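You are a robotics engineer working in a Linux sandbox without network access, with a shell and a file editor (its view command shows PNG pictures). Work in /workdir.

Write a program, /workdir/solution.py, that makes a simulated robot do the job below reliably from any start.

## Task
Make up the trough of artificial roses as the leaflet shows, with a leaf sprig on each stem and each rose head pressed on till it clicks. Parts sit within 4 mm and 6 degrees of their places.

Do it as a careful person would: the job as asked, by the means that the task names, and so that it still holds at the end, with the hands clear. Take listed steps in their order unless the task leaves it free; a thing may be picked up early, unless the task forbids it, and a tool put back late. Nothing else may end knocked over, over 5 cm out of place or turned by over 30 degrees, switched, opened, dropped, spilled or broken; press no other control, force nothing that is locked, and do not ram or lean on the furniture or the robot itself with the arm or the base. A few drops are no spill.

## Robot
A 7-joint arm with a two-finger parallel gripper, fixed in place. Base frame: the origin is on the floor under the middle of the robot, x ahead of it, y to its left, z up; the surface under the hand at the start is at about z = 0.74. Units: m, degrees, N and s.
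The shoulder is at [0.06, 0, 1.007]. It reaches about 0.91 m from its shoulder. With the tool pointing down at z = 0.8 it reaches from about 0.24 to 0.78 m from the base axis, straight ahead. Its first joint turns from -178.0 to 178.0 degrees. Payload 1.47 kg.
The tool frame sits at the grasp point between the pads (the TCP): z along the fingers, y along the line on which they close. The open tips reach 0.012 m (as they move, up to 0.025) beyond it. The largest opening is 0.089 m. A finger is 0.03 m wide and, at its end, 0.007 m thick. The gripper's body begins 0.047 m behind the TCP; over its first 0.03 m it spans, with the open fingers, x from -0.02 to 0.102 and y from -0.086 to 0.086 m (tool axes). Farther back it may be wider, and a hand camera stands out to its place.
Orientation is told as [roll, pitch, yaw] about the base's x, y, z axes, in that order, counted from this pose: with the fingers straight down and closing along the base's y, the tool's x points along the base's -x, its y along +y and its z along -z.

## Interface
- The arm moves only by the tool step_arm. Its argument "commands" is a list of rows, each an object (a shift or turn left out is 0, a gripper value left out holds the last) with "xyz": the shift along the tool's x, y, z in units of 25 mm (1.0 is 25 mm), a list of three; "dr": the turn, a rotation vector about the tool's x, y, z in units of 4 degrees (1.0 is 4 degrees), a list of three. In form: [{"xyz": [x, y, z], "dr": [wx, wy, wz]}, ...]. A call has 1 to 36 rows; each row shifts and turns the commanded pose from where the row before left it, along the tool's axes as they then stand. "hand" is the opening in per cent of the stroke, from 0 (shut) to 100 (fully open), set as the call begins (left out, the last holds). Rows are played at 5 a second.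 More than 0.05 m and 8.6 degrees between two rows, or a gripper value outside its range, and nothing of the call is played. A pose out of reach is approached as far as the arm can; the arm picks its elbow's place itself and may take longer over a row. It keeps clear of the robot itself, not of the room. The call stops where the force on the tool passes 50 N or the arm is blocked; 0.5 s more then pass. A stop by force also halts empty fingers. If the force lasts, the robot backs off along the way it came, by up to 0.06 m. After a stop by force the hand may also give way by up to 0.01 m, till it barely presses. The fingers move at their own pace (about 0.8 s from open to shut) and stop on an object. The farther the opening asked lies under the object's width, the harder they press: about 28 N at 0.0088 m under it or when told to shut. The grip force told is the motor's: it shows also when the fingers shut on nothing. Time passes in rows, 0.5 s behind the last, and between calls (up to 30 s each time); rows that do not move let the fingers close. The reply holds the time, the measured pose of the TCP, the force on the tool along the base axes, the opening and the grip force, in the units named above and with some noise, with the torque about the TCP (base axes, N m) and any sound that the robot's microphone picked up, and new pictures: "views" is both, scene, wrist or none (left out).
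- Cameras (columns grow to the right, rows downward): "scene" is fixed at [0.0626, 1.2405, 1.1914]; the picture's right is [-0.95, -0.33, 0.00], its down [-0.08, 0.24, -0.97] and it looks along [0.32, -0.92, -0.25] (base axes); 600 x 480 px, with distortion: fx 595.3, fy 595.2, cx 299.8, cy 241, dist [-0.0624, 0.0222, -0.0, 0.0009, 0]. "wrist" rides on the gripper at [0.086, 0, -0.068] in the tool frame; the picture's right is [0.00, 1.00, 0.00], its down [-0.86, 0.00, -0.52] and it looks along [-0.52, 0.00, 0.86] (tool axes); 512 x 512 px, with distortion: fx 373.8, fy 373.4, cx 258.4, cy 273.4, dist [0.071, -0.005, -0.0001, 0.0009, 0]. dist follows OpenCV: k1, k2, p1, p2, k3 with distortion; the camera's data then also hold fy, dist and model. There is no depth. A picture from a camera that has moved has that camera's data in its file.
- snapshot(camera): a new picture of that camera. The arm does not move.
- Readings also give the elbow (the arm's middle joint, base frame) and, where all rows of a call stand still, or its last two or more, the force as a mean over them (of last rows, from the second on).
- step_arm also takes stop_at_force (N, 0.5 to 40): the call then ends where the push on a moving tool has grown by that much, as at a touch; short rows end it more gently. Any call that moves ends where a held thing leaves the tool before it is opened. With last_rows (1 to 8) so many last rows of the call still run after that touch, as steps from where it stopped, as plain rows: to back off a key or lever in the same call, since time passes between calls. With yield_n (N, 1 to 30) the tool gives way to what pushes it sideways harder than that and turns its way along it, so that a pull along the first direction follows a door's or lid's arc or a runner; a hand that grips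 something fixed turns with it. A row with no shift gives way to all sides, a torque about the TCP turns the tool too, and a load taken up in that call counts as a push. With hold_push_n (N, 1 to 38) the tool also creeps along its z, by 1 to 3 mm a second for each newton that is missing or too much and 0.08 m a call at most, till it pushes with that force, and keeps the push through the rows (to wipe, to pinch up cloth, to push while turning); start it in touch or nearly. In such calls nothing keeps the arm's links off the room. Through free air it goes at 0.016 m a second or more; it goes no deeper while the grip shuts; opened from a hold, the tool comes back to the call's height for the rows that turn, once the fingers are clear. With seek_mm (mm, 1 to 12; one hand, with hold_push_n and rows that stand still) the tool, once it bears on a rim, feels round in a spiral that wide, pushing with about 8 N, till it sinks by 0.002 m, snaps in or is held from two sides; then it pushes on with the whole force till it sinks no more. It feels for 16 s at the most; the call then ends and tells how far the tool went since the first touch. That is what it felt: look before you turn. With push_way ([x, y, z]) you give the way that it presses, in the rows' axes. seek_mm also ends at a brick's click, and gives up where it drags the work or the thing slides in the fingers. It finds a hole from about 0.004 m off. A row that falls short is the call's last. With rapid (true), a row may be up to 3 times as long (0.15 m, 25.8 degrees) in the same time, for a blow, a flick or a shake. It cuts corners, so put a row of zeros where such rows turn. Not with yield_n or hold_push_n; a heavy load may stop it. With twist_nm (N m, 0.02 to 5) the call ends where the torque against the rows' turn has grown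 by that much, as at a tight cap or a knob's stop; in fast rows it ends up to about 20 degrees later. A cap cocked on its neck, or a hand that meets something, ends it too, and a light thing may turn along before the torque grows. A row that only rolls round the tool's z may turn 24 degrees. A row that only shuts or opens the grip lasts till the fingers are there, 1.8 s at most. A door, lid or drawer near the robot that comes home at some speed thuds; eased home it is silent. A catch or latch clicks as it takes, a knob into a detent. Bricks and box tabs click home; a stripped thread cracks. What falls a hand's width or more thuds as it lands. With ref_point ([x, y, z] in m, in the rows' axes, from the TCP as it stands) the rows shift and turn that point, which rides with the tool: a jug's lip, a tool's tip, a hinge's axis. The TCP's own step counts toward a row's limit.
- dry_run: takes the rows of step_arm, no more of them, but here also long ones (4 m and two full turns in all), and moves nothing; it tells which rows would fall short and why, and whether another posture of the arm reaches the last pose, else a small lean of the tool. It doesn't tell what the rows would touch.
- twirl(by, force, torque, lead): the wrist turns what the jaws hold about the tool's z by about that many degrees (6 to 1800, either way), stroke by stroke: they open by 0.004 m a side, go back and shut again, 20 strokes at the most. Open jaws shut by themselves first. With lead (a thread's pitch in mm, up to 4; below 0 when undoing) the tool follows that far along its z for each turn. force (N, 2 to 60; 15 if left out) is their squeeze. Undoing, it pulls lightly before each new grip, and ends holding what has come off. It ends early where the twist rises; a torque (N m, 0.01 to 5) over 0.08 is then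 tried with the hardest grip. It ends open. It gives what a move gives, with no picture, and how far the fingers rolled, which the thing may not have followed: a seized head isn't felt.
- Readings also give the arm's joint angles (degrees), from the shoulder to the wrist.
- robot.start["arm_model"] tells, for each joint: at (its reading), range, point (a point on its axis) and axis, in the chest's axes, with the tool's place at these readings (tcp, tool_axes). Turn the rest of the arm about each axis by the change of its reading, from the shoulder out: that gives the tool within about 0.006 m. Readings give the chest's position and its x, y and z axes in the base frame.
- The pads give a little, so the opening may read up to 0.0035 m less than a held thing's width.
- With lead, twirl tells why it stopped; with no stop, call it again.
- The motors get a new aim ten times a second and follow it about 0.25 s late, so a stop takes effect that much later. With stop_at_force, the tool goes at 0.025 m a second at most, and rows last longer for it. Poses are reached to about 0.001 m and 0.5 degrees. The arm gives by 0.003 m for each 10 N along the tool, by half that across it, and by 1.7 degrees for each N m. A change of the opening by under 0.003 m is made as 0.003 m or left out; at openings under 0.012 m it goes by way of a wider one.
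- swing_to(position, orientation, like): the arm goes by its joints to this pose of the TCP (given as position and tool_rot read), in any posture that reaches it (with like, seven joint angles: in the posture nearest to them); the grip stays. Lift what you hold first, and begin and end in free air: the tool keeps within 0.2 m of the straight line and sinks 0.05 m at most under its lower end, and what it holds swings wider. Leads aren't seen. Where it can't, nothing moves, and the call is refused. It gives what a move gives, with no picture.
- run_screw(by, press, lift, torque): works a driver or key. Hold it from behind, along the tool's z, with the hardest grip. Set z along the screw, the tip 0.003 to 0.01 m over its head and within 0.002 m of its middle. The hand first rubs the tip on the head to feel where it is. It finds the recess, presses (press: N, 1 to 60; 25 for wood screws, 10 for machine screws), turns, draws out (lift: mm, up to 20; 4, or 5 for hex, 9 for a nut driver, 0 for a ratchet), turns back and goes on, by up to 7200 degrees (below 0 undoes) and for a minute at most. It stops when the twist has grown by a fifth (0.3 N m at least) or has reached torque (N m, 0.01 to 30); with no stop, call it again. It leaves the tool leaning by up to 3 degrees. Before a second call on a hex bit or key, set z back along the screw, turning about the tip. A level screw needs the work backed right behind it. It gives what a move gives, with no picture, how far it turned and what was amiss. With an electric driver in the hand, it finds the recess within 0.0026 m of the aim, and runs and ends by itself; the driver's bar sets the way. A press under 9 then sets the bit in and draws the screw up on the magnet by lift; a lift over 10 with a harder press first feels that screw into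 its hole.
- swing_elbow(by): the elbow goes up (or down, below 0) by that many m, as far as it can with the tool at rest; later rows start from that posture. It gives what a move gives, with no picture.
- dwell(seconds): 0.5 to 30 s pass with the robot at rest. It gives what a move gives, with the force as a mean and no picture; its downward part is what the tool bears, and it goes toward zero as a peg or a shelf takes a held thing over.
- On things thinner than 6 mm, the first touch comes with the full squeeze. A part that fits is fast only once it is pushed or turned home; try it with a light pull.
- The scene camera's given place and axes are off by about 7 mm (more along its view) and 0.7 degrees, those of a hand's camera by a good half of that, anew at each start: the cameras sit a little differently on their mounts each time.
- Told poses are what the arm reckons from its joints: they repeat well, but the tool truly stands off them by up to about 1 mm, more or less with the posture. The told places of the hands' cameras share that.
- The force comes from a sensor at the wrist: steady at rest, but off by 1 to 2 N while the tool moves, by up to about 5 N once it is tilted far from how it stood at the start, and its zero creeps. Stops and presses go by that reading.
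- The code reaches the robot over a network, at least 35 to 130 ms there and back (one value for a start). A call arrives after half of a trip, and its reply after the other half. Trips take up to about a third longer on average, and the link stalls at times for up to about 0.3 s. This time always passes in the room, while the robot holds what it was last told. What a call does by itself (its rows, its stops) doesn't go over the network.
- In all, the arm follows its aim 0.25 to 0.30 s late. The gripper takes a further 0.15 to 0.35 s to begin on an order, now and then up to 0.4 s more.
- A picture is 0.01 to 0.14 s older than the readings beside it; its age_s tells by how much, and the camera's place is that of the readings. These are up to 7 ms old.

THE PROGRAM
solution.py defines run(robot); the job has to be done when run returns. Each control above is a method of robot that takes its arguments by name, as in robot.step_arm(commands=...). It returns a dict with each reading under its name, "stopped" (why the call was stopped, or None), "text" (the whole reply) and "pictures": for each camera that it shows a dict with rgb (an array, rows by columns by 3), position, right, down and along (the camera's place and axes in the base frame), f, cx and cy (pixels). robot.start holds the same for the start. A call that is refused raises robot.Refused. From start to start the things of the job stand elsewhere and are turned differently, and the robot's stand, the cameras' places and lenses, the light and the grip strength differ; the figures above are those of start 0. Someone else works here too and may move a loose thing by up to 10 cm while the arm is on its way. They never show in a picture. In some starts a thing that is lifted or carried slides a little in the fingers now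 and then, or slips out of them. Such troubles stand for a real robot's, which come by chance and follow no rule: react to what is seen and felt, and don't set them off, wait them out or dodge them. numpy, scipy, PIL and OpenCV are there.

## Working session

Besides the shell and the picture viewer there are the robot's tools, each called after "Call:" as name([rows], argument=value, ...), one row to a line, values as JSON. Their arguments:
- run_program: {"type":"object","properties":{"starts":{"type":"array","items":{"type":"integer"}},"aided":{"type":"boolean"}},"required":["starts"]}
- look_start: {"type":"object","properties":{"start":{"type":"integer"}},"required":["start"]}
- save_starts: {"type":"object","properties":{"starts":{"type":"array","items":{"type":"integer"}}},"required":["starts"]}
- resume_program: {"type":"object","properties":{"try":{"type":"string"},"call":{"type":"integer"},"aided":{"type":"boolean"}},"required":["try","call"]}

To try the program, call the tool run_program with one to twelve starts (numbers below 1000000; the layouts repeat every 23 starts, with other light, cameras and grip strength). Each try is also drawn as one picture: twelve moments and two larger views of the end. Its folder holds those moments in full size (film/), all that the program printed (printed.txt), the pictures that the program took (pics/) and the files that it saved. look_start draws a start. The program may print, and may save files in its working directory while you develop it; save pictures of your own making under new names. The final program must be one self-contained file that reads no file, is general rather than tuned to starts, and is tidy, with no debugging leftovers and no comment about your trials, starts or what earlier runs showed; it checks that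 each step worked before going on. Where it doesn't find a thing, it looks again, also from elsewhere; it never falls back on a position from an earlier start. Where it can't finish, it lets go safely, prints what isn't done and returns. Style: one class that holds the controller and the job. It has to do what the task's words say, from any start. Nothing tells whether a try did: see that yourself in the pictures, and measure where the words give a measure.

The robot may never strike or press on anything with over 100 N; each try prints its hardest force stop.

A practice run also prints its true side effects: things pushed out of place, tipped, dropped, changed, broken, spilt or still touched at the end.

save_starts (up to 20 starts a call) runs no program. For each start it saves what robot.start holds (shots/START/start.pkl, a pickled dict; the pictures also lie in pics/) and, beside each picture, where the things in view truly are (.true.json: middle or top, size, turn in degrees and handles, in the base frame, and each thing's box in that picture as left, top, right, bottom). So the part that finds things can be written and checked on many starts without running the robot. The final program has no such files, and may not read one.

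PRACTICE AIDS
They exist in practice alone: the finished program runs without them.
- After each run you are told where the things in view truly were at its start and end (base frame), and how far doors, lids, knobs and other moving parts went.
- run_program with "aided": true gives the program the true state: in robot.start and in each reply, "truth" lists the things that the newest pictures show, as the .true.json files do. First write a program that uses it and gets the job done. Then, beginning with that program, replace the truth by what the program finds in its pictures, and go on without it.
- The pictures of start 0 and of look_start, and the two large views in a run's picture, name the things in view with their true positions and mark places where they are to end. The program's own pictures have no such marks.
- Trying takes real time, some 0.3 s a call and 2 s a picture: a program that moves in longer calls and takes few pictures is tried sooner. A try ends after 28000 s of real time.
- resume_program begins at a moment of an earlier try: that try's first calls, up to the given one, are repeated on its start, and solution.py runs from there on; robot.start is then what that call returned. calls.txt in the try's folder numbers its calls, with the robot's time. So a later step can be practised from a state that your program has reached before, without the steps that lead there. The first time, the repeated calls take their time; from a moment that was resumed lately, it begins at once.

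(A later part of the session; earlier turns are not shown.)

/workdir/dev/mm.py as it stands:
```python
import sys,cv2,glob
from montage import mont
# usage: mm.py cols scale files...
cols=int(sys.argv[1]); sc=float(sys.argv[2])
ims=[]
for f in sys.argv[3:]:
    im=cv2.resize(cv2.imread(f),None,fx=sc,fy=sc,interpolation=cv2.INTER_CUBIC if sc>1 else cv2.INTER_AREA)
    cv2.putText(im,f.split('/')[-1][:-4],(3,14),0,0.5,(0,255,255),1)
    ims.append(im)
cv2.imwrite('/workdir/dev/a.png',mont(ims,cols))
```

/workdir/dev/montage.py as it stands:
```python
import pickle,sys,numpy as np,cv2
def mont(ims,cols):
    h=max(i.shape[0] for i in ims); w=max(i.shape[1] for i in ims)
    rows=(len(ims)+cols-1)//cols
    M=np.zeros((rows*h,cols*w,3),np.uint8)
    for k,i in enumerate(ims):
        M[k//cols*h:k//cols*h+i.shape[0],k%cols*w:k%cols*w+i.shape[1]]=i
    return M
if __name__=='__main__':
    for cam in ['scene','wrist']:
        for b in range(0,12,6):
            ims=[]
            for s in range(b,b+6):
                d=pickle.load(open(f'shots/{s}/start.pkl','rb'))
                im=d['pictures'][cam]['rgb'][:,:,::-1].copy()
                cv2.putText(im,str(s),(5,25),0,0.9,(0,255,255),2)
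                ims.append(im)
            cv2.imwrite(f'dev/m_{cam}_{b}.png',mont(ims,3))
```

```bash
cd /workdir; cat dev/src/30_cam.py dev/src/40_trough.py; cat dev/data.py dev/t_stereo.py dev/t_cal.py
```

```text
    # ---------------------------------------------------------------- pictures

    @staticmethod
    def told_camera(picture):
        rot = Rotation.from_matrix(np.column_stack([picture["right"], picture["down"], picture["along"]]))
        return pose(rot.as_matrix(), picture["position"])

    def view_of(self, picture):
        lens = np.array([[picture["f"], 0, picture["cx"]], [0, picture.get("fy", picture["f"]), picture["cy"]], [0, 0, 1.0]])
        told = self.told_camera(picture)
        return Bag(rgb=np.asarray(picture["rgb"]), told=told, frame=told, lens=lens,
                   dist=np.array(picture.get("dist", np.zeros(5)), float), tool=self.tool, width=self.width)

    def look(self):
        view = self.view_of(self.robot.snapshot(camera="wrist")["pictures"]["wrist"])
        view.frame = view.told @ self.camera_error
        return self.develop(view)

    def develop(self, view):
        """Adds the maps of brightness, of the job's colours and of what the fingers leave free."""
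        view.colour = view.rgb.astype(np.float32) * self.balance
        view.grey = view.colour.mean(2)
        view.light = np.log(view.grey + 6)
        red, green, blue = np.moveaxis(np.log(cv2.GaussianBlur(view.colour, (0, 0), 0.8) + 6), 2, 0)
        ramp = lambda x, low, high: np.clip((x - low) / (high - low), 0, 1)
        view.plant = ramp(green - red, 0.12, 0.3) * ramp(green - blue, 0.12, 0.28)
        view.olive = ramp(green - blue, 0.04, 0.14) * ramp(green - red, -0.1, -0.03)
        view.petal = ramp(red - green, 0.15, 0.4) * ramp(blue - green, 0.0, 0.12)
        view.free = np.zeros(view.grey.shape, np.uint8)
        view.free[4:-2, 2:-2] = 1
        for outline in self.finger_outlines(view.width):
            corners = self.pixels(view, apply(view.tool, outline))
            cv2.fillConvexPoly(view.free, cv2.convexHull(corners.astype(np.int32)), 0)
        return view

    @staticmethod
    def knuckle(width):
        """The y and z of a finger's outer pivot."""
        y = width / 2 + 0.026
        return y, np.sqrt(0.055 ** 2 - (y - 0.035) ** 2) - 0.0909

    def finger_outlines(self, width, slack=0.004):
        y, z = self.knuckle(width)
        profile = ((width / 2 - slack, z + 0.061 + slack), (width / 2 + 0.008 + slack, z + 0.061 + slack),
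                   (width / 2 + 0.018 + slack, z + 0.035), (width / 2 - slack, z - 0.01), (y + 0.025, z - 0.01))
        return [[(x, side * a, b) for x in (-0.016 - slack, 0.016 + slack) for a, b in profile] for side in (-1, 1)]

    def set_balance(self, views):
        """Takes the colour cast out, so that the table is grey."""
        pixels = np.vstack([view.rgb[40:330:6, ::6].reshape(-1, 3) for view in views]).astype(np.float32) + 1
        tints = np.log(pixels / pixels[:, 1:2])
        tint = np.median(tints, 0)
        for width in (0.1, 0.05, 0.03):
            tint = tints[np.abs(tints - tint).max(1) < width].mean(0)
        self.balance = np.exp(tint.mean() - tint).astype(np.float32)

    @staticmethod
    def pixels(view, points):
        local = (np.asarray(points, float) - view.frame[:3, 3]) @ view.frame[:3, :3]
        depth = np.maximum(local[..., 2], 1e-3)
        x, y = np.clip(local[..., 0] / depth, -2, 2), np.clip(local[..., 1] / depth, -2, 2)
        k1, k2, p1, p2, k3 = view.dist
        r2 = x * x + y * y
        bend = 1 + r2 * (k1 + r2 * (k2 + r2 * k3))
        u = x * bend + 2 * p1 * x * y + p2 * (r2 + 2 * x * x)
        v = y * bend + p1 * (r2 + 2 * y * y) + 2 * p2 * x * y
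        return np.stack([view.lens[0, 0] * u + view.lens[0, 2], view.lens[1, 1] * v + view.lens[1, 2]], -1)

    @staticmethod
    def rays(view, pixels):
        flat = cv2.undistortPoints(np.array(pixels, float).reshape(-1, 1, 2), view.lens, view.dist).reshape(-1, 2)
        return unit(np.c_[flat, np.ones(len(flat))] @ view.frame[:3, :3].T).reshape(np.shape(pixels)[:-1] + (3,))

    def on_level(self, view, pixels, height):
        """Where these pixels' rays meet the level plane at that height."""
        rays, eye = self.rays(view, pixels), view.frame[:3, 3]
        return eye + rays * ((height - eye[2]) / np.minimum(rays[..., 2:], -1e-6))

    def eye_pose(self, eye, target, top):
        """The tool's frame that puts the camera at eye, aimed at target, with the picture's top toward top."""
        along = unit(target - eye)
        return pose(axes(along, np.cross(along, top)), eye) @ inverse(self.mount)

    # ---------------------------------------------------------------- the trough and the camera's mounting

    def sample(self, view, image, points):
        """The image's values where these points show, and whether the hand and the picture's edge leave them in sight."""
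        uv = self.pixels(view, points).astype(np.float32)
        flat = uv.reshape(-1, uv.shape[-2], 2)
        values = cv2.remap(image, flat, None, cv2.INTER_LINEAR, borderMode=cv2.BORDER_REPLICATE)
        seen = cv2.remap(view.free, flat, None, cv2.INTER_NEAREST) > 0
        return values.reshape(uv.shape[:-1] + image.shape[2:]), seen.reshape(uv.shape[:-1])

    @staticmethod
    def grid(centre, half, cell):
        """A level square of points about centre; rows run along y and columns along x."""
        steps = np.arange(-round(half / cell), round(half / cell) + 1) * cell
        return centre + np.stack(np.broadcast_arrays(steps[None], steps[:, None], 0.0), -1)

    def rings_in(self, view):
        """The pale rings that show in the foam's plane."""
        cell = 0.001
        centre = self.on_level(view, [256, 230], FOAM)
        points = self.grid(centre, 0.32, cell)
        light, seen = self.sample(view, view.light, points)
        foam, _ = self.sample(view, view.olive, points)
        r = np.hypot(*np.mgrid[-14:15, -14:15]) * cell
        band = lambda image, low, high: cv2.filter2D(image, -1, ((r >= low) & (r < high)) / np.sum((r >= low) & (r < high)))
        ring = band(light, 0.005, 0.0075)
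        score = np.minimum(ring - band(light, 0.01, 0.014), 2 * (ring - band(light, 0, 0.003)))
        score *= (band(foam, 0.01, 0.014) > 0.6) & seen
        peaks = (score > 0.18) & (score == ndimage.maximum_filter(score, 21))
        return points[peaks]

    @staticmethod
    def sockets_of(trough):
        return apply(trough, [[PITCH * k, 0, 0] for k in range(-2, 3)])

    def find_trough(self, views):
        """The frame of the row of five sockets, or None."""
        rings = np.vstack([self.rings_in(view) for view in views])
        best, found = 0, None
        for a in rings:
            for b in rings[np.abs(np.linalg.norm(rings - a, axis=1) - 4 * PITCH) < 0.012]:
                frame = pose(axes(UP, b - a), (a + b) / 2)
                hits = (spatial.distance.cdist(self.sockets_of(frame), rings) < 0.008).sum(1)
                if np.count_nonzero(hits) >= 4 and hits.sum() > best:
                    best, found = hits.sum(), frame
        return found

    def ring_centre(self, view, guess):
        """The pixel of the socket's middle, from its ring's outer edge, or None."""
        spokes = np.array([level(a) for a in range(0, 360, 10)])
        centre = np.array(guess, float)
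        for reach in (0.0045, 0.003, 0.0015):
            radii = RING + np.arange(-reach, reach, 0.00025)
            points = centre + spokes[:, None] * radii[:, None]
            inner, seen = self.sample(view, view.grey, points - 0.0008 * spokes[:, None])
            outer, also = self.sample(view, view.grey, points + 0.0008 * spokes[:, None])
            plant, _ = self.sample(view, view.plant, points)
            drop = (inner - outer) / (inner + outer + 8)
            good = seen.all(1) & also.all(1) & (drop.max(1) > 0.08) & (plant.max(1) < 0.5)
            if good.sum() < 22:
                return None
            edge = radii[0] + 0.00025 * self.peak(inner - outer)
            terms = np.c_[spokes[:, :2], np.ones(36)][good]
            weight = np.ones(len(terms))
            for _ in range(6):
                fit = np.linalg.lstsq(terms * weight[:, None], edge[good] * weight, rcond=None)[0]
                misfit = terms @ fit - edge[good]
                weight = 1 / np.sqrt(1 + (misfit / 0.0003) ** 2)
            centre[:2] += fit[:2]
        round_enough = np.sum(np.abs(misfit) < 0.0004) >= 20 and abs(fit[2] - RING) < 0.0008
        return self.pixels(view, centre) if round_enough else None

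    @staticmethod
    def peak(rows):
        """Where each row has its top, between samples."""
        at = np.clip(rows.argmax(1), 1, rows.shape[1] - 2)
        before, top, after = (rows[np.arange(len(rows)), at + k] for k in (-1, 0, 1))
        return at + np.clip((after - before) / np.maximum(2 * (2 * top - before - after), 1e-9), -1, 1)

    def sightings(self, views, trough):
        found = [(view, k, self.ring_centre(view, socket))
                 for view in views for k, socket in enumerate(self.sockets_of(trough))]
        return [sighting for sighting in found if sighting[2] is not None]

    def calibrate(self, views):
        """Finds how the camera really sits on the hand from the sockets' places in all these views."""
        for _ in range(2):
            sightings = self.sightings(views, self.trough)

            def misfit(x):
                error, sockets = nudged(np.eye(4), x), self.sockets_of(nudged(self.trough, [*x[6:9], 0, 0, x[9]]))
                for view in views:
                    view.frame = view.told @ error
                pixels = [self.pixels(view, sockets[k]) - pixel for view, k, pixel in sightings]
                return np.r_[np.ravel(pixels) / 0.4, x[:3] / 0.004, x[3:6] / 0.008, (sockets[2, 2] - FOAM) / 0.001]

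            x = optimize.least_squares(misfit, np.zeros(10), loss="soft_l1", x_scale=0.001).x
            self.fit_report = misfit(x)[:-7] * 0.4
            self.camera_error, self.trough = nudged(np.eye(4), x), nudged(self.trough, [*x[6:9], 0, 0, x[9]])
import pickle,glob,numpy as np,cv2,importlib,sys
from types import SimpleNamespace as Bag
import rose
from rose import *
from montage import mont
def survey(s):
    f=glob.glob(f'/workdir/runs/0[01][089]_start{s}/survey.pkl')[0]
    d=pickle.load(open(f,'rb'))
    j=RoseTrough(Bag(start=d['start']))
    V=[Bag(**v) for v in d['views']]
    T=getattr(V[-1],'truth',d['truth'])
    return j,V,T
def save(ims,cols,name='a',rgb=True):
    ims=[np.clip(i,0,255).astype(np.uint8) for i in ims]
    ims=[np.dstack([i]*3) if i.ndim==2 else i for i in ims]
    cv2.imwrite(f'/workdir/dev/{name}.png',mont(ims,cols)[:,:,::-1])
from data import *
import time
def finger_mask(j,v):
    w=v.width; yf=w/2+.026; zf=-.0909+np.sqrt(.055**2-(yf-.035)**2)
    m=np.zeros(v.rgb.shape[:2],np.uint8)
    for s in(-1,1):
        P=[[x,s*y,z] for x in(-.021,.021) for y,z in((w/2-.005,zf+.065),(w/2+.013,zf+.065),(w/2+.022,zf+.035),(w/2-.005,zf-.01),(yf+.025,zf-.01))]
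        cv2.fillConvexPoly(m,cv2.convexHull(j.pixels(v,apply(v.tool,P)).astype(np.int32)),1)
    m[:3]=1
    return m>0
def pair(j,a,b,cell=.0015):
    ea,eb=a.frame[:3,3],b.frame[:3,3]
    u=unit((eb-ea)*[1,1,0]); n=np.cross(UP,u); B=(eb-ea)@u; H=(ea[2]+eb[2])/2-TABLE
    mid=(ea+eb)/2; mid[2]=TABLE
    hi=int(B*.28/(H-.28)/cell); lo=-int(B*.8/(H+.8)/cell); nd=(hi-lo)//16*16+16
    xs=(np.arange(480)-240)*cell; ys=(np.arange(480)-240)*cell
    G=mid+xs[None,:,None]*u+ys[:,None,None]*n
    ims=[];oks=[]
    for v in(a,b):
        uv=j.pixels(v,G).astype(np.float32)
        ims.append(cv2.copyMakeBorder(cv2.remap(v.smooth,uv,None,cv2.INTER_LINEAR),0,0,lo+nd,-lo,cv2.BORDER_CONSTANT))
        oks.append(cv2.remap((~v.hand).astype(np.uint8),uv,None,cv2.INTER_NEAREST)>0)
    sg=cv2.StereoSGBM_create(lo,nd,5,P1=600,P2=4000,disp12MaxDiff=1,preFilterCap=31,uniquenessRatio=12,speckleWindowSize=60,speckleRange=2,mode=cv2.STEREO_SGBM_MODE_SGBM_3WAY)
    d=sg.compute(ims[0],ims[1])[:,lo+nd:lo+nd+480]/16.
    col=np.clip(np.arange(480)-d,-1,480).astype(int)
    ok=(d>=lo)&oks[0]&(col>=0)&(col<480)&np.take_along_axis(oks[1],np.clip(col,0,479),1)
    d=d[ok]*cell; t=d/(B+d)
    P=G[ok]+(ea-G[ok])*t[:,None]
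    return P
def hm(j,V):
    for v in V: v.hand=finger_mask(j,v); v.smooth=cv2.GaussianBlur((255*np.sqrt(v.rgb/255.)).astype(np.uint8),(0,0),.7)
    pairs=[(a,b) for i,a in enumerate(V) for b in V[:i] if np.linalg.norm(a.frame[:3,3]-b.frame[:3,3])<.155]
    cell=.004; o=np.array([-.4,-.6,TABLE-.02]); shape=(380,430,76)
    votes=np.zeros(shape,np.uint8)
    for a,b in pairs:
        P=pair(j,a,b); I=((P-o)/cell).astype(int); I=I[np.all((P>o)&(I<shape),1)]
        votes[tuple(I.T)]+=1
    return votes,o,cell,len(pairs)
if __name__=='__main__':
    ims=[]
    for s in map(int,sys.argv[1:]):
        j,V,T=survey(s); t=time.time()
        votes,o,cell,n=hm(j,V); print(n,time.time()-t)
        v=votes.astype(np.uint8); v[:,:,1:]+=votes[:,:,:-1]; v[:,:,:-1]+=votes[:,:,1:]
        occ=(v>=4)&(votes>=2)
        h=np.where(occ.any(2),(occ.shape[2]-1-np.argmax(occ[:,:,::-1],2)+.5)*cell+o[2]-TABLE,-1)
        im=cv2.applyColorMap((np.sqrt(np.clip(h/.27,0,1))*255).astype(np.uint8),cv2.COLORMAP_TURBO)[:,:,::-1].copy(); im[h==-1]=0
        im=cv2.resize(im,None,fx=2,fy=2,interpolation=0)
        for t in T:
            c=(np.array(t['centre'])-o)/cell*2
            if 'head' in t['name']: cv2.circle(im,(int(c[1]),int(c[0])),15,(255,255,255),1)
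        ims.append(im[120:,100:])
    save(ims,2)
from data import *
import time
for s in map(int,sys.argv[1:]):
    j,V,T=survey(s); t=time.time()
    j.set_balance(V)
    for v in V: j.develop(v)
    j.trough=j.find_trough(V); tr=[t for t in T if 'trough' in t['name']][0]
    if j.trough is None: print(s,'none'); continue
    j.calibrate(V)
    e=j.camera_error
    print(s,np.round(j.balance,2),len(j.fit_report)//2,'rms %.2f'%j.fit_report.std(),np.round((j.trough[:3,3]-tr['centre'])*1000,1),round(wrap(bearing(j.trough[:3,0])-tr['yaw'],180),1),np.round(e[:3,3]*1000,1),np.round(Rotation.from_matrix(e[:3,:3]).as_rotvec(degrees=True),2),round(time.time()-t,1))
```

```bash
cd /workdir; cat solution.py; cat dev/base.py | head -150; ls runs | head -80
```

```text
import sys,os,pickle,time
sys.path.insert(0,'/workdir/dev')
def run(robot):
    from rose import RoseTrough,np,level,bearing,UP,gap,inverse,shifted,pose,axes,apply
    j=RoseTrough(robot)
    az=[bearing(np.array(t['centre'])-j.shoulder) for t in robot.start['truth']]
    mid=(min(az)+max(az))/2
    views=[];T={}
    j.line(shifted(j.aim,[0,0,1.12-j.aim[2,3]]))
    k=0
    for a in mid+np.arange(-3,4)*15:
        for r in (0.48,0.58,0.68)[::(-1)**k]:
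            eye=j.shoulder+level(a)*r; eye[2]=1.2
            P=j.eye_pose(eye,eye-UP,level(a))
            q,ok=j.solve(P)
            if not views: j.swing(P,q[0])
            else: j.line(P)
            rep=robot.snapshot(camera='wrist'); v=j.view_of(rep['pictures']['wrist']); v.q=j.q; v.truth=rep['truth']; views.append(vars(v))
            for t in rep['truth']: T[t['name'],tuple(t['centre'])]=t
        k+=1
    pickle.dump(dict(views=views,truth=list(T.values()),start=dict(robot.start)),open('survey.pkl','wb'))
    log=open('log.txt','w')
    j.grip(.089); L=views[-1]['truth']; tr=[t for t in L if 'trough' in t['name']][0]
    def room(t):
        c=np.array(t['centre']); d=c-tr['centre']; u=level(tr['yaw']); al=np.clip(d@u,-.13,.13)
        return min([np.linalg.norm((d-al*u)[:2])-.04]+[np.linalg.norm((c-o['centre'])[:2]) for o in L if o is not t and ('stem' in o['name'] or 'head' in o['name'])])
    rr=lambda t:np.linalg.norm((np.array(t['centre'])-j.shoulder)[:2])
    picks=[]
    for kind in('head','sprig'):
        C=[t for t in L if kind in t['name'] and rr(t)<.62 and t['tilt']<3]
        if C and room(max(C,key=room))>.07: picks.append(max(C,key=room))
    picks=picks*5+[min([t for t in L if 'stem' in t['name']],key=rr)]
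    def find(t,near): 
        return min([o for o in j.reply['truth'] if o['name']==t['name']],key=lambda o:np.linalg.norm((np.array(o['centre'])-near)[:2]))
    for t in picks:
        t=find(t,np.array(t['centre']))
        if t['tilt']>5 or rr(t)>.65: continue
        c=np.array(t['centre']); a=bearing(c-j.shoulder)
        yaw=a if 'head' in t['name'] else t['yaw']+180*round((a-t['yaw'])/180)
        R=axes(-UP,level(yaw)); top=t['foot_top_z'][1]
        z=top+(-.01 if 'head' in t['name'] else .015 if 'sprig' in t['name'] else -.015)
        H=pose(R,[c[0],c[1],1.08]); j.swing(H,j.solve(H)[0][0]); j.grip(.065 if 'head' in t['name'] else .03)
        j.line(pose(R,[c[0],c[1],z+.06]))
        n=find(t,c); print(t['name'],'moved',np.round(np.array(n['centre'])-c,3),n['yaw']-t['yaw'],n['tilt'],file=log)
        if np.linalg.norm(np.array(n['centre'])-c)>.005: j.line(H); continue
        G=pose(R,[c[0],c[1],z]); j.line(G,.02); j.grip(0)
        def rec(tag):
            n=find(t,j.tool[:3,3]); print('  ',tag,j.reply['clock'],np.round(apply(inverse(j.tool),n['centre'])*1000),round(n['yaw']-bearing(j.tool[:3,0])),n['tilt'],n['centre'],j.width,j.reply['stopped'],[l for l in j.reply['text'].split('\n') if 'heard' in l],file=log)
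        robot.snapshot(camera='wrist'); rec('shut'); j.line(H); rec('up')
        for s in range(1):
            p=j.shoulder+level(a+(10,-15,0)[s])*.5; p[2]=1.08
            j.line(pose(R,p)); rec('carry')
        robot.snapshot(camera='wrist')
        j.line(H); rec('back')
        if j.width>.003 and 'stem' not in t['name']: j.line(shifted(G,[0,0,.002]),stop_at_force=8); j.grip(j.width+.02); j.line(H)
    log.close()
import numpy as np, cv2, pickle, os, sys, time
from scipy.spatial.transform import Rotation as Rot
R0=np.diag([-1.,1,-1])
def unit(v):
    v=np.asarray(v,float); return v/np.linalg.norm(v)
def rot_of(rpy): return Rot.from_euler('xyz',rpy,degrees=True).as_matrix()@R0
def rpy_of(R): return Rot.from_matrix(R@R0.T).as_euler('xyz',degrees=True)
def frame(z,x):
    z=unit(z); x=np.asarray(x,float); x=unit(x-z*(x@z)); return np.column_stack([x,np.cross(z,x),z])
CAM_P=np.array([0.086,0,-0.068]); CAM_R=np.column_stack([[0,1,0],[-0.8557,0,-0.5176],[-0.5176,0,0.8557]])
class B:
    verbose=False
    def __init__(s,robot):
        s.r=robot; s.last=robot.start; s.upd(robot.start); s.cp,s.cR=s.p,s.R
    def upd(s,r):
        s.last=r; s.p=np.array(r['position']); s.R=rot_of(r['tool_rot']); return r
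    def rows(s,p,R,step=0.04,ang=8):
        d=np.asarray(p)-s.cp; rv=Rot.from_matrix(s.cR.T@R).as_rotvec()
        n=max(1,int(np.ceil(max(np.linalg.norm(d)/step,np.degrees(np.linalg.norm(rv))/ang))))
        rows=[]
        for k in range(n):
            Rk=s.cR@Rot.from_rotvec(rv*k/n).as_matrix()
            rows.append({'xyz':(Rk.T@d/n/0.025).tolist(),'dr':(np.degrees(rv)/n/4).tolist()})
        return rows
    def move(s,p,R=None,step=0.04,ang=8,**kw):
        R=s.cR if R is None else R
        rows=s.rows(p,R,step,ang)
        for i in range(0,len(rows),36):
            r=s.upd(s.r.step_arm(commands=rows[i:i+36],**kw))
            if r['stopped']: print('stopped',r['stopped']); break
        s.cp,s.cR=(s.p,s.R) if r['stopped'] else (np.array(p,float),R)
        if s.verbose: print('move err',np.round((s.p-p)*1000,1),round(np.degrees(Rot.from_matrix(s.R.T@R).magnitude()),2),r['joint angles'],r['wrist_force'])
        return r
    def swing(s,p,R,**kw):
        r=s.upd(s.r.swing_to(position=list(map(float,p)),orientation=rpy_of(R).tolist(),**kw))
        s.cp,s.cR=np.array(p,float),R
        print('swing err',np.round((s.p-p)*1000,1),r['joint angles'],r['stopped'],r['clock'])
        return r
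    def campose(s,eye,target,up=(0,0,1)):
        a=unit(np.asarray(target)-eye); right=unit(np.cross(a,up)); down=np.cross(a,right)
        R=np.column_stack([right,down,a])@CAM_R.T
        R=Rot.from_matrix(R).as_matrix()
        return np.asarray(eye)-R@CAM_P,R
    def snap(s,cam='wrist'):
        return s.r.snapshot(camera=cam)
    def hand(s,h,n=1):
        return s.upd(s.r.step_arm(commands=[{'xyz':[0,0,0]}]*n,hand=h))
def truth(r,name,near=None):
    L=[t for t in r['truth'] if name in t['name']]
    if near is not None: L.sort(key=lambda t:np.linalg.norm(np.array(t['centre'][:2])-np.array(near[:2])))
    return L[0] if L else None
def show(r,tag=''):
    t=[l for l in r['text'].split('\n') if not any(l.startswith(k) for k in('clock','position','tool_rot','wrist_','grip','joint','elbow','chest'))]
    print(tag,r['clock'],*r['position'],r['tool_rot'],'F',*r['wrist_force'],'w',r['grip_width'],r['gripper_force'],r['stopped'] or '',t or '')

def tt(t): return t and (t['centre'],t['yaw'],t['tilt'],t['foot_top_z'])
002_start1
004_start0
005_start0
006_start0
007_start0
008_start1
009_start0
009_start10
009_start11
009_start12
009_start2
009_start3
009_start4
009_start5
009_start6
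009_start7
009_start8
009_start9
010_start13
010_start14
010_start15
010_start16
010_start17
010_start18
010_start19
010_start20
010_start21
010_start22
```

```bash
cd /workdir; python3 dev/mm.py 2 1 start0/pics/000_scene.png start0/pics/000_wrist.png; cat shots/1/pics/000_scene.true.json | head -c 2500; echo; ls runs/005_start0/pics runs/006_start0/pics runs/007_start0/pics | grep png | tr '\n' ' '
```

```text
{"time_s": 0.0, "things": [{"name": "white flower trough", "centre": [0.356, 0.382, 0.777], "size": [0.335, 0.08, 0.074], "yaw": -152.0, "tilt": 0, "foot_top_z": [0.74, 0.814], "box": [218, 261, 419, 337]}, {"name": "short stem", "centre": [0.085, 0.558, 0.814], "size": [0.011, 0.011, 0.135], "yaw": -45.0, "tilt": 2, "foot_top_z": [0.746, 0.881], "box": [260, 180, 265, 227]}, {"name": "leaf sprig", "centre": [0.402, 0.15, 0.754], "size": [0.086, 0.024, 0.02], "yaw": 144.0, "tilt": 14, "foot_top_z": [0.733, 0.774], "box": [238, 372, 263, 426]}, {"name": "medium stem", "centre": [0.128, 0.6, 0.826], "size": [0.011, 0.011, 0.16], "yaw": -45.0, "tilt": 2, "foot_top_z": [0.746, 0.906], "box": [287, 167, 292, 225]}, {"name": "leaf sprig", "centre": [0.414, 0.229, 0.764], "size": [0.086, 0.024, 0.02], "yaw": -45.0, "tilt": 0, "foot_top_z": [0.754, 0.774], "box": [282, 348, 301, 387]}, {"name": "long stem", "centre": [0.214, 0.685, 0.839], "size": [0.011, 0.011, 0.185], "yaw": -45.0, "tilt": 2, "foot_top_z": [0.746, 0.931], "box": [339, 155, 347, 223]}, {"name": "leaf sprig", "centre": [0.479, 0.24, 0.756], "size": [0.086, 0.024, 0.02], "yaw": -36.0, "tilt": 23, "foot_top_z": [0.731, 0.781], "box": [320, 359, 345, 411]}, {"name": "medium stem", "centre": [0.171, 0.643, 0.826], "size": [0.011, 0.011, 0.16], "yaw": -45.0, "tilt": 2, "foot_top_z": [0.746, 0.906], "box": [313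, 166, 319, 224]}, {"name": "leaf sprig", "centre": [0.359, 0.105, 0.75], "size": [0.086, 0.024, 0.02], "yaw": -47.0, "tilt": 0, "foot_top_z": [0.74, 0.76], "box": [195, 384, 214, 429]}, {"name": "short stem", "centre": [0.041, 0.515, 0.813], "size": [0.011, 0.011, 0.135], "yaw": -45.0, "tilt": 0, "foot_top_z": [0.746, 0.881], "box": [232, 180, 238, 229]}, {"name": "leaf sprig", "centre": [0.515, 0.33, 0.764], "size": [0.086, 0.024, 0.02], "yaw": 161.0, "tilt": 0, "foot_top_z": [0.754, 0.774], "box": [366, 342, 405, 373]}, {"name": "white rose head", "centre": [-0.059, 0.514, 0.762], "size": [0.043, 0.043, 0.044], "yaw": -66.0, "tilt": 0, "foot_top_z": [0.74, 0.784], "box": [195, 208, 214, 228]}, {"name": "pink rose head", "centre": [0.161, 0.487, 0.762], "size": [0.043, 0.043, 0.044], "yaw": -85.0, "tilt": 0, "foot_top_z": [0.74, 0.784], "box": [258, 238, 280, 260]}, {"name": "purple rose head", "centre": [0.1, 0.402, 0.762], "size": [0.043, 0.043, 0.044], "yaw": -136.0, "tilt": 0, "foot_top_z": [0.74, 0.784], "box": [209, 244, 230, 268]}, {"name": "pink rose head", "centre": [0.229, 0.788, 0.762
000_scene.png 000_wrist.png 004_wrist.png 006_wrist.png 008_wrist.png 010_wrist.png 014_wrist.png 016_wrist.png 020_wrist.png 023_wrist.png 026_wrist.png 029_wrist.png 031_wrist.png 035_wrist.png 037_wrist.png 038_scene.png 000_scene.png 000_wrist.png 004_wrist.png 006_wrist.png 008_wrist.png 010_wrist.png 016_wrist.png 020_wrist.png 021_scene.png 040_wrist.png 043_wrist.png 052_wrist.png 054_wrist.png 057_wrist.png 059_wrist.png 062_wrist.png 082_wrist.png 086_wrist.png 090_wrist.png 092_wrist.png 094_wrist.png 097_wrist.png 123_wrist.png 127_wrist.png 128_scene.png 
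```

View /workdir/dev/a.png

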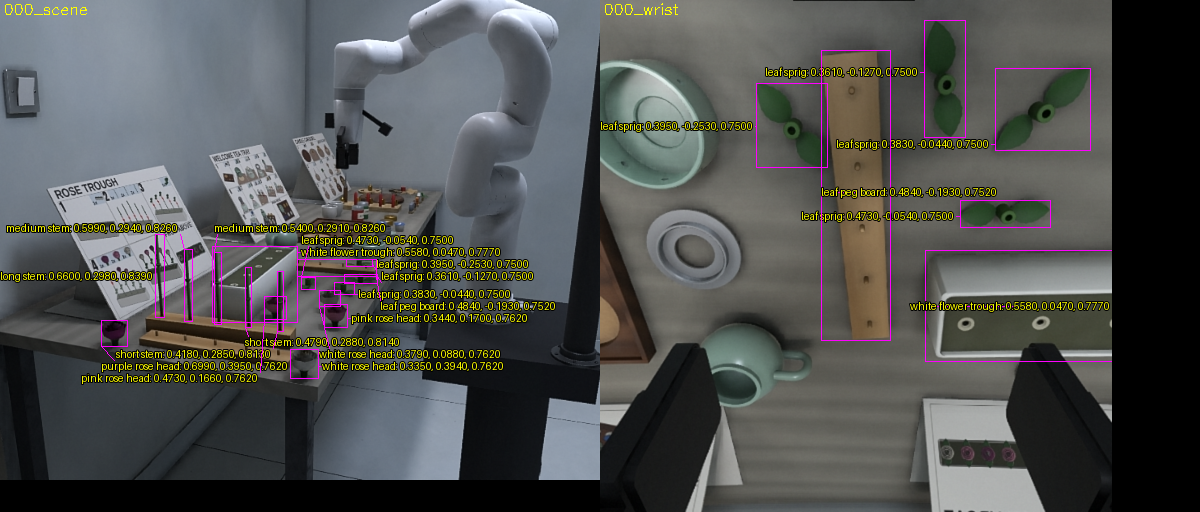

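```bash
cd /workdir; p=runs/005_start0/pics; python3 dev/mm.py 4 0.85 $p/004_wrist.png $p/006_wrist.png $p/008_wrist.png $p/010_wrist.png $p/014_wrist.png $p/016_wrist.png $p/020_wrist.png $p/023_wrist.png $p/026_wrist.png $p/029_wrist.png $p/031_wrist.png $p/035_wrist.png
```

```text
(no output)
```

View /workdir/dev/a.png

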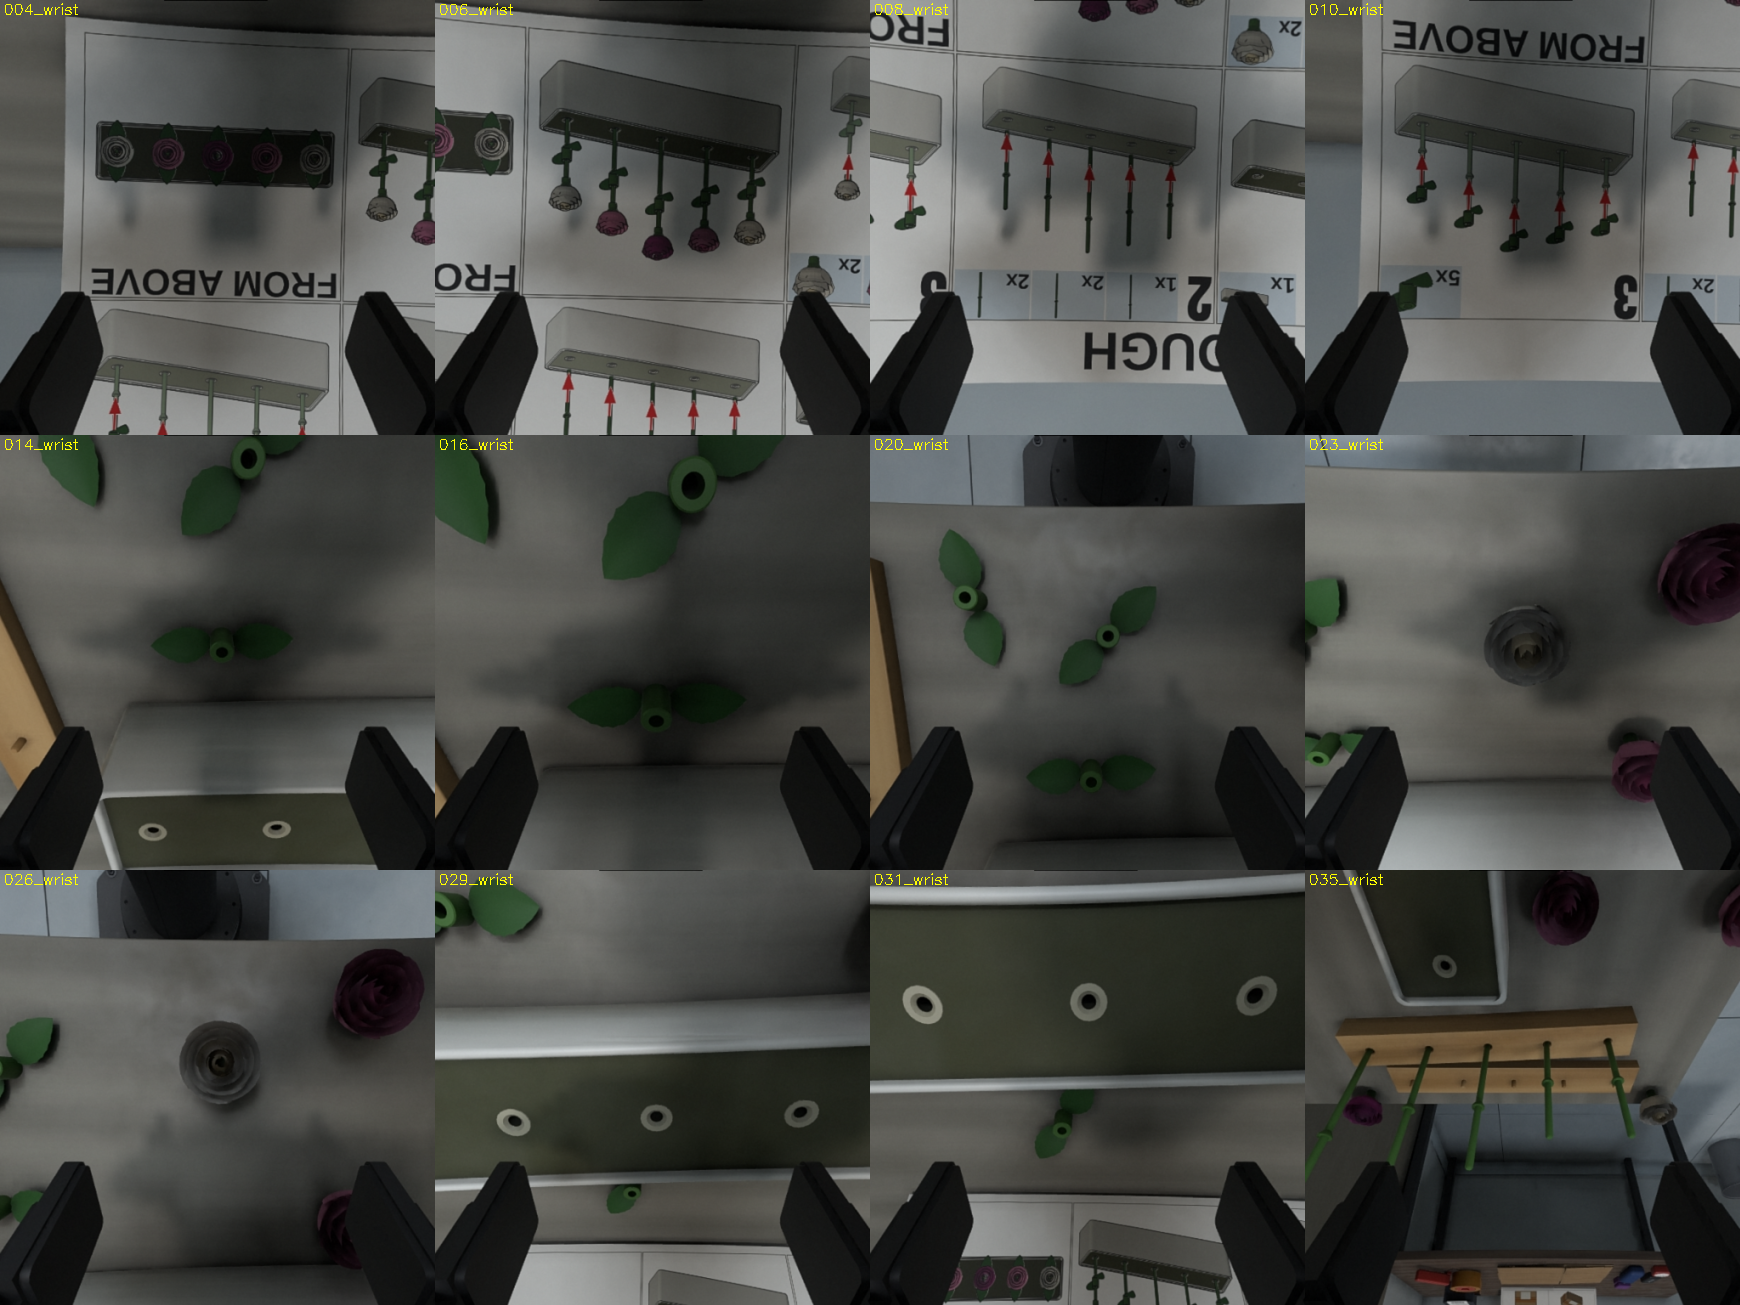

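```bash
cd /workdir; p=runs/007_start0/pics; python3 dev/mm.py 4 0.85 $p/040_wrist.png $p/043_wrist.png $p/052_wrist.png $p/054_wrist.png $p/057_wrist.png $p/059_wrist.png $p/062_wrist.png $p/082_wrist.png $p/086_wrist.png $p/090_wrist.png $p/092_wrist.png $p/094_wrist.png $p/097_wrist.png $p/123_wrist.png $p/127_wrist.png runs/006_start0/pics/016_wrist.png
```

```text
[ WARN:0@0.012] global loadsave.cpp:275 findDecoder imread_('runs/007_start0/pics/040_wrist.png'): can't open/read file: check file path/integrity
Traceback (most recent call last):
  File "/workdir/dev/mm.py", line 7, in <module>
    im=cv2.resize(cv2.imread(f),None,fx=sc,fy=sc,interpolation=cv2.INTER_CUBIC if sc>1 else cv2.INTER_AREA)
cv2.error: OpenCV(4.12.0) /io/opencv/modules/imgproc/src/resize.cpp:4208: error: (-215:Assertion failed) !ssize.empty() in function 'resize'
```

View /workdir/dev/a.png

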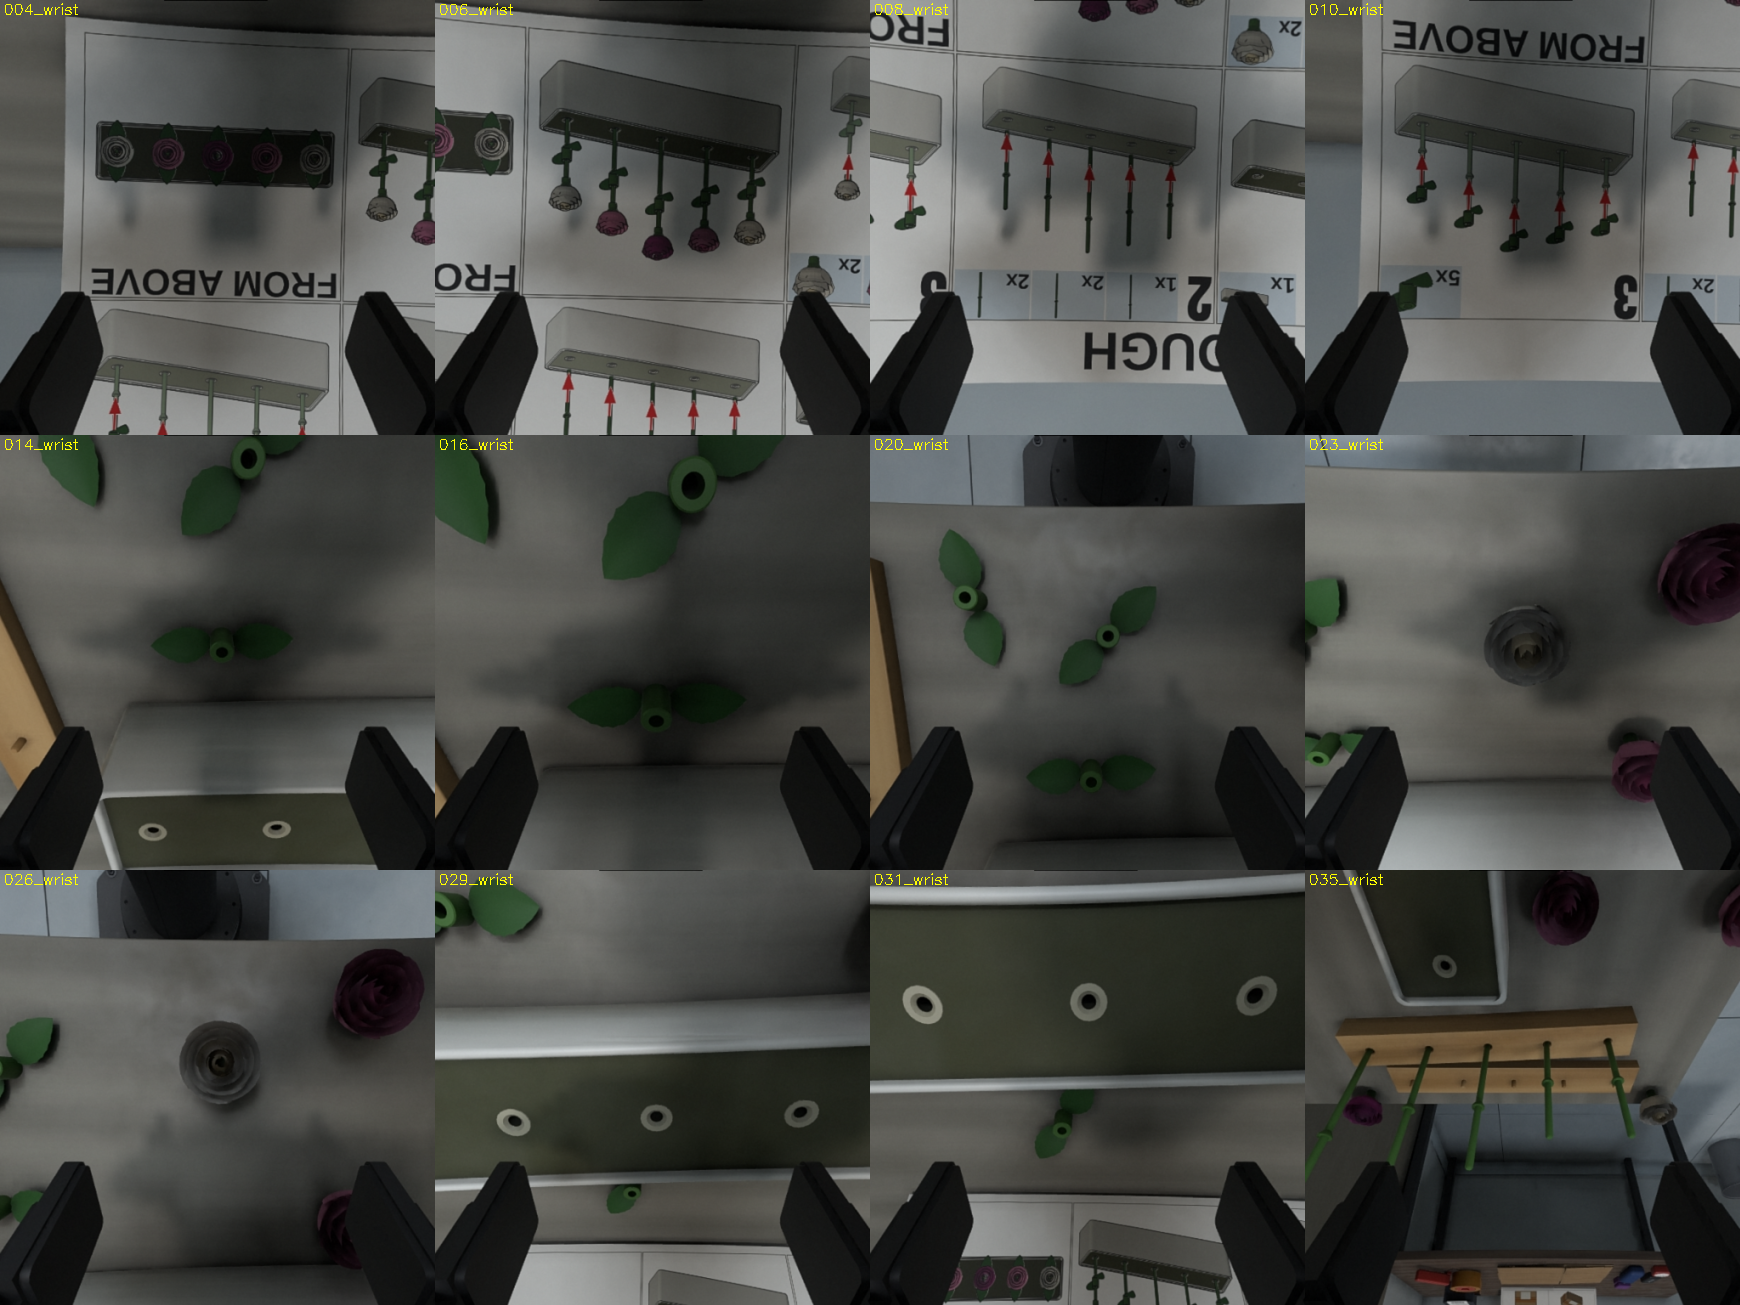

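```bash
cd /workdir; for d in 006 007; do echo $d; ls runs/${d}_start0/pics | grep png | tr '\n' ' '; done; python3 dev/mm.py 5 0.68 $(ls runs/006_start0/pics/*wrist.png runs/007_start0/pics/*wrist.png | grep -v 000_ | tail -20)
```

```text
006
000_scene.png 000_wrist.png 004_wrist.png 006_wrist.png 008_wrist.png 010_wrist.png 016_wrist.png 020_wrist.png 021_scene.png 040_wrist.png 043_wrist.png 007
052_wrist.png 054_wrist.png 057_wrist.png 059_wrist.png 062_wrist.png 082_wrist.png 086_wrist.png 090_wrist.png 092_wrist.png 094_wrist.png 097_wrist.png 123_wrist.png 127_wrist.png 128_scene.png 
```

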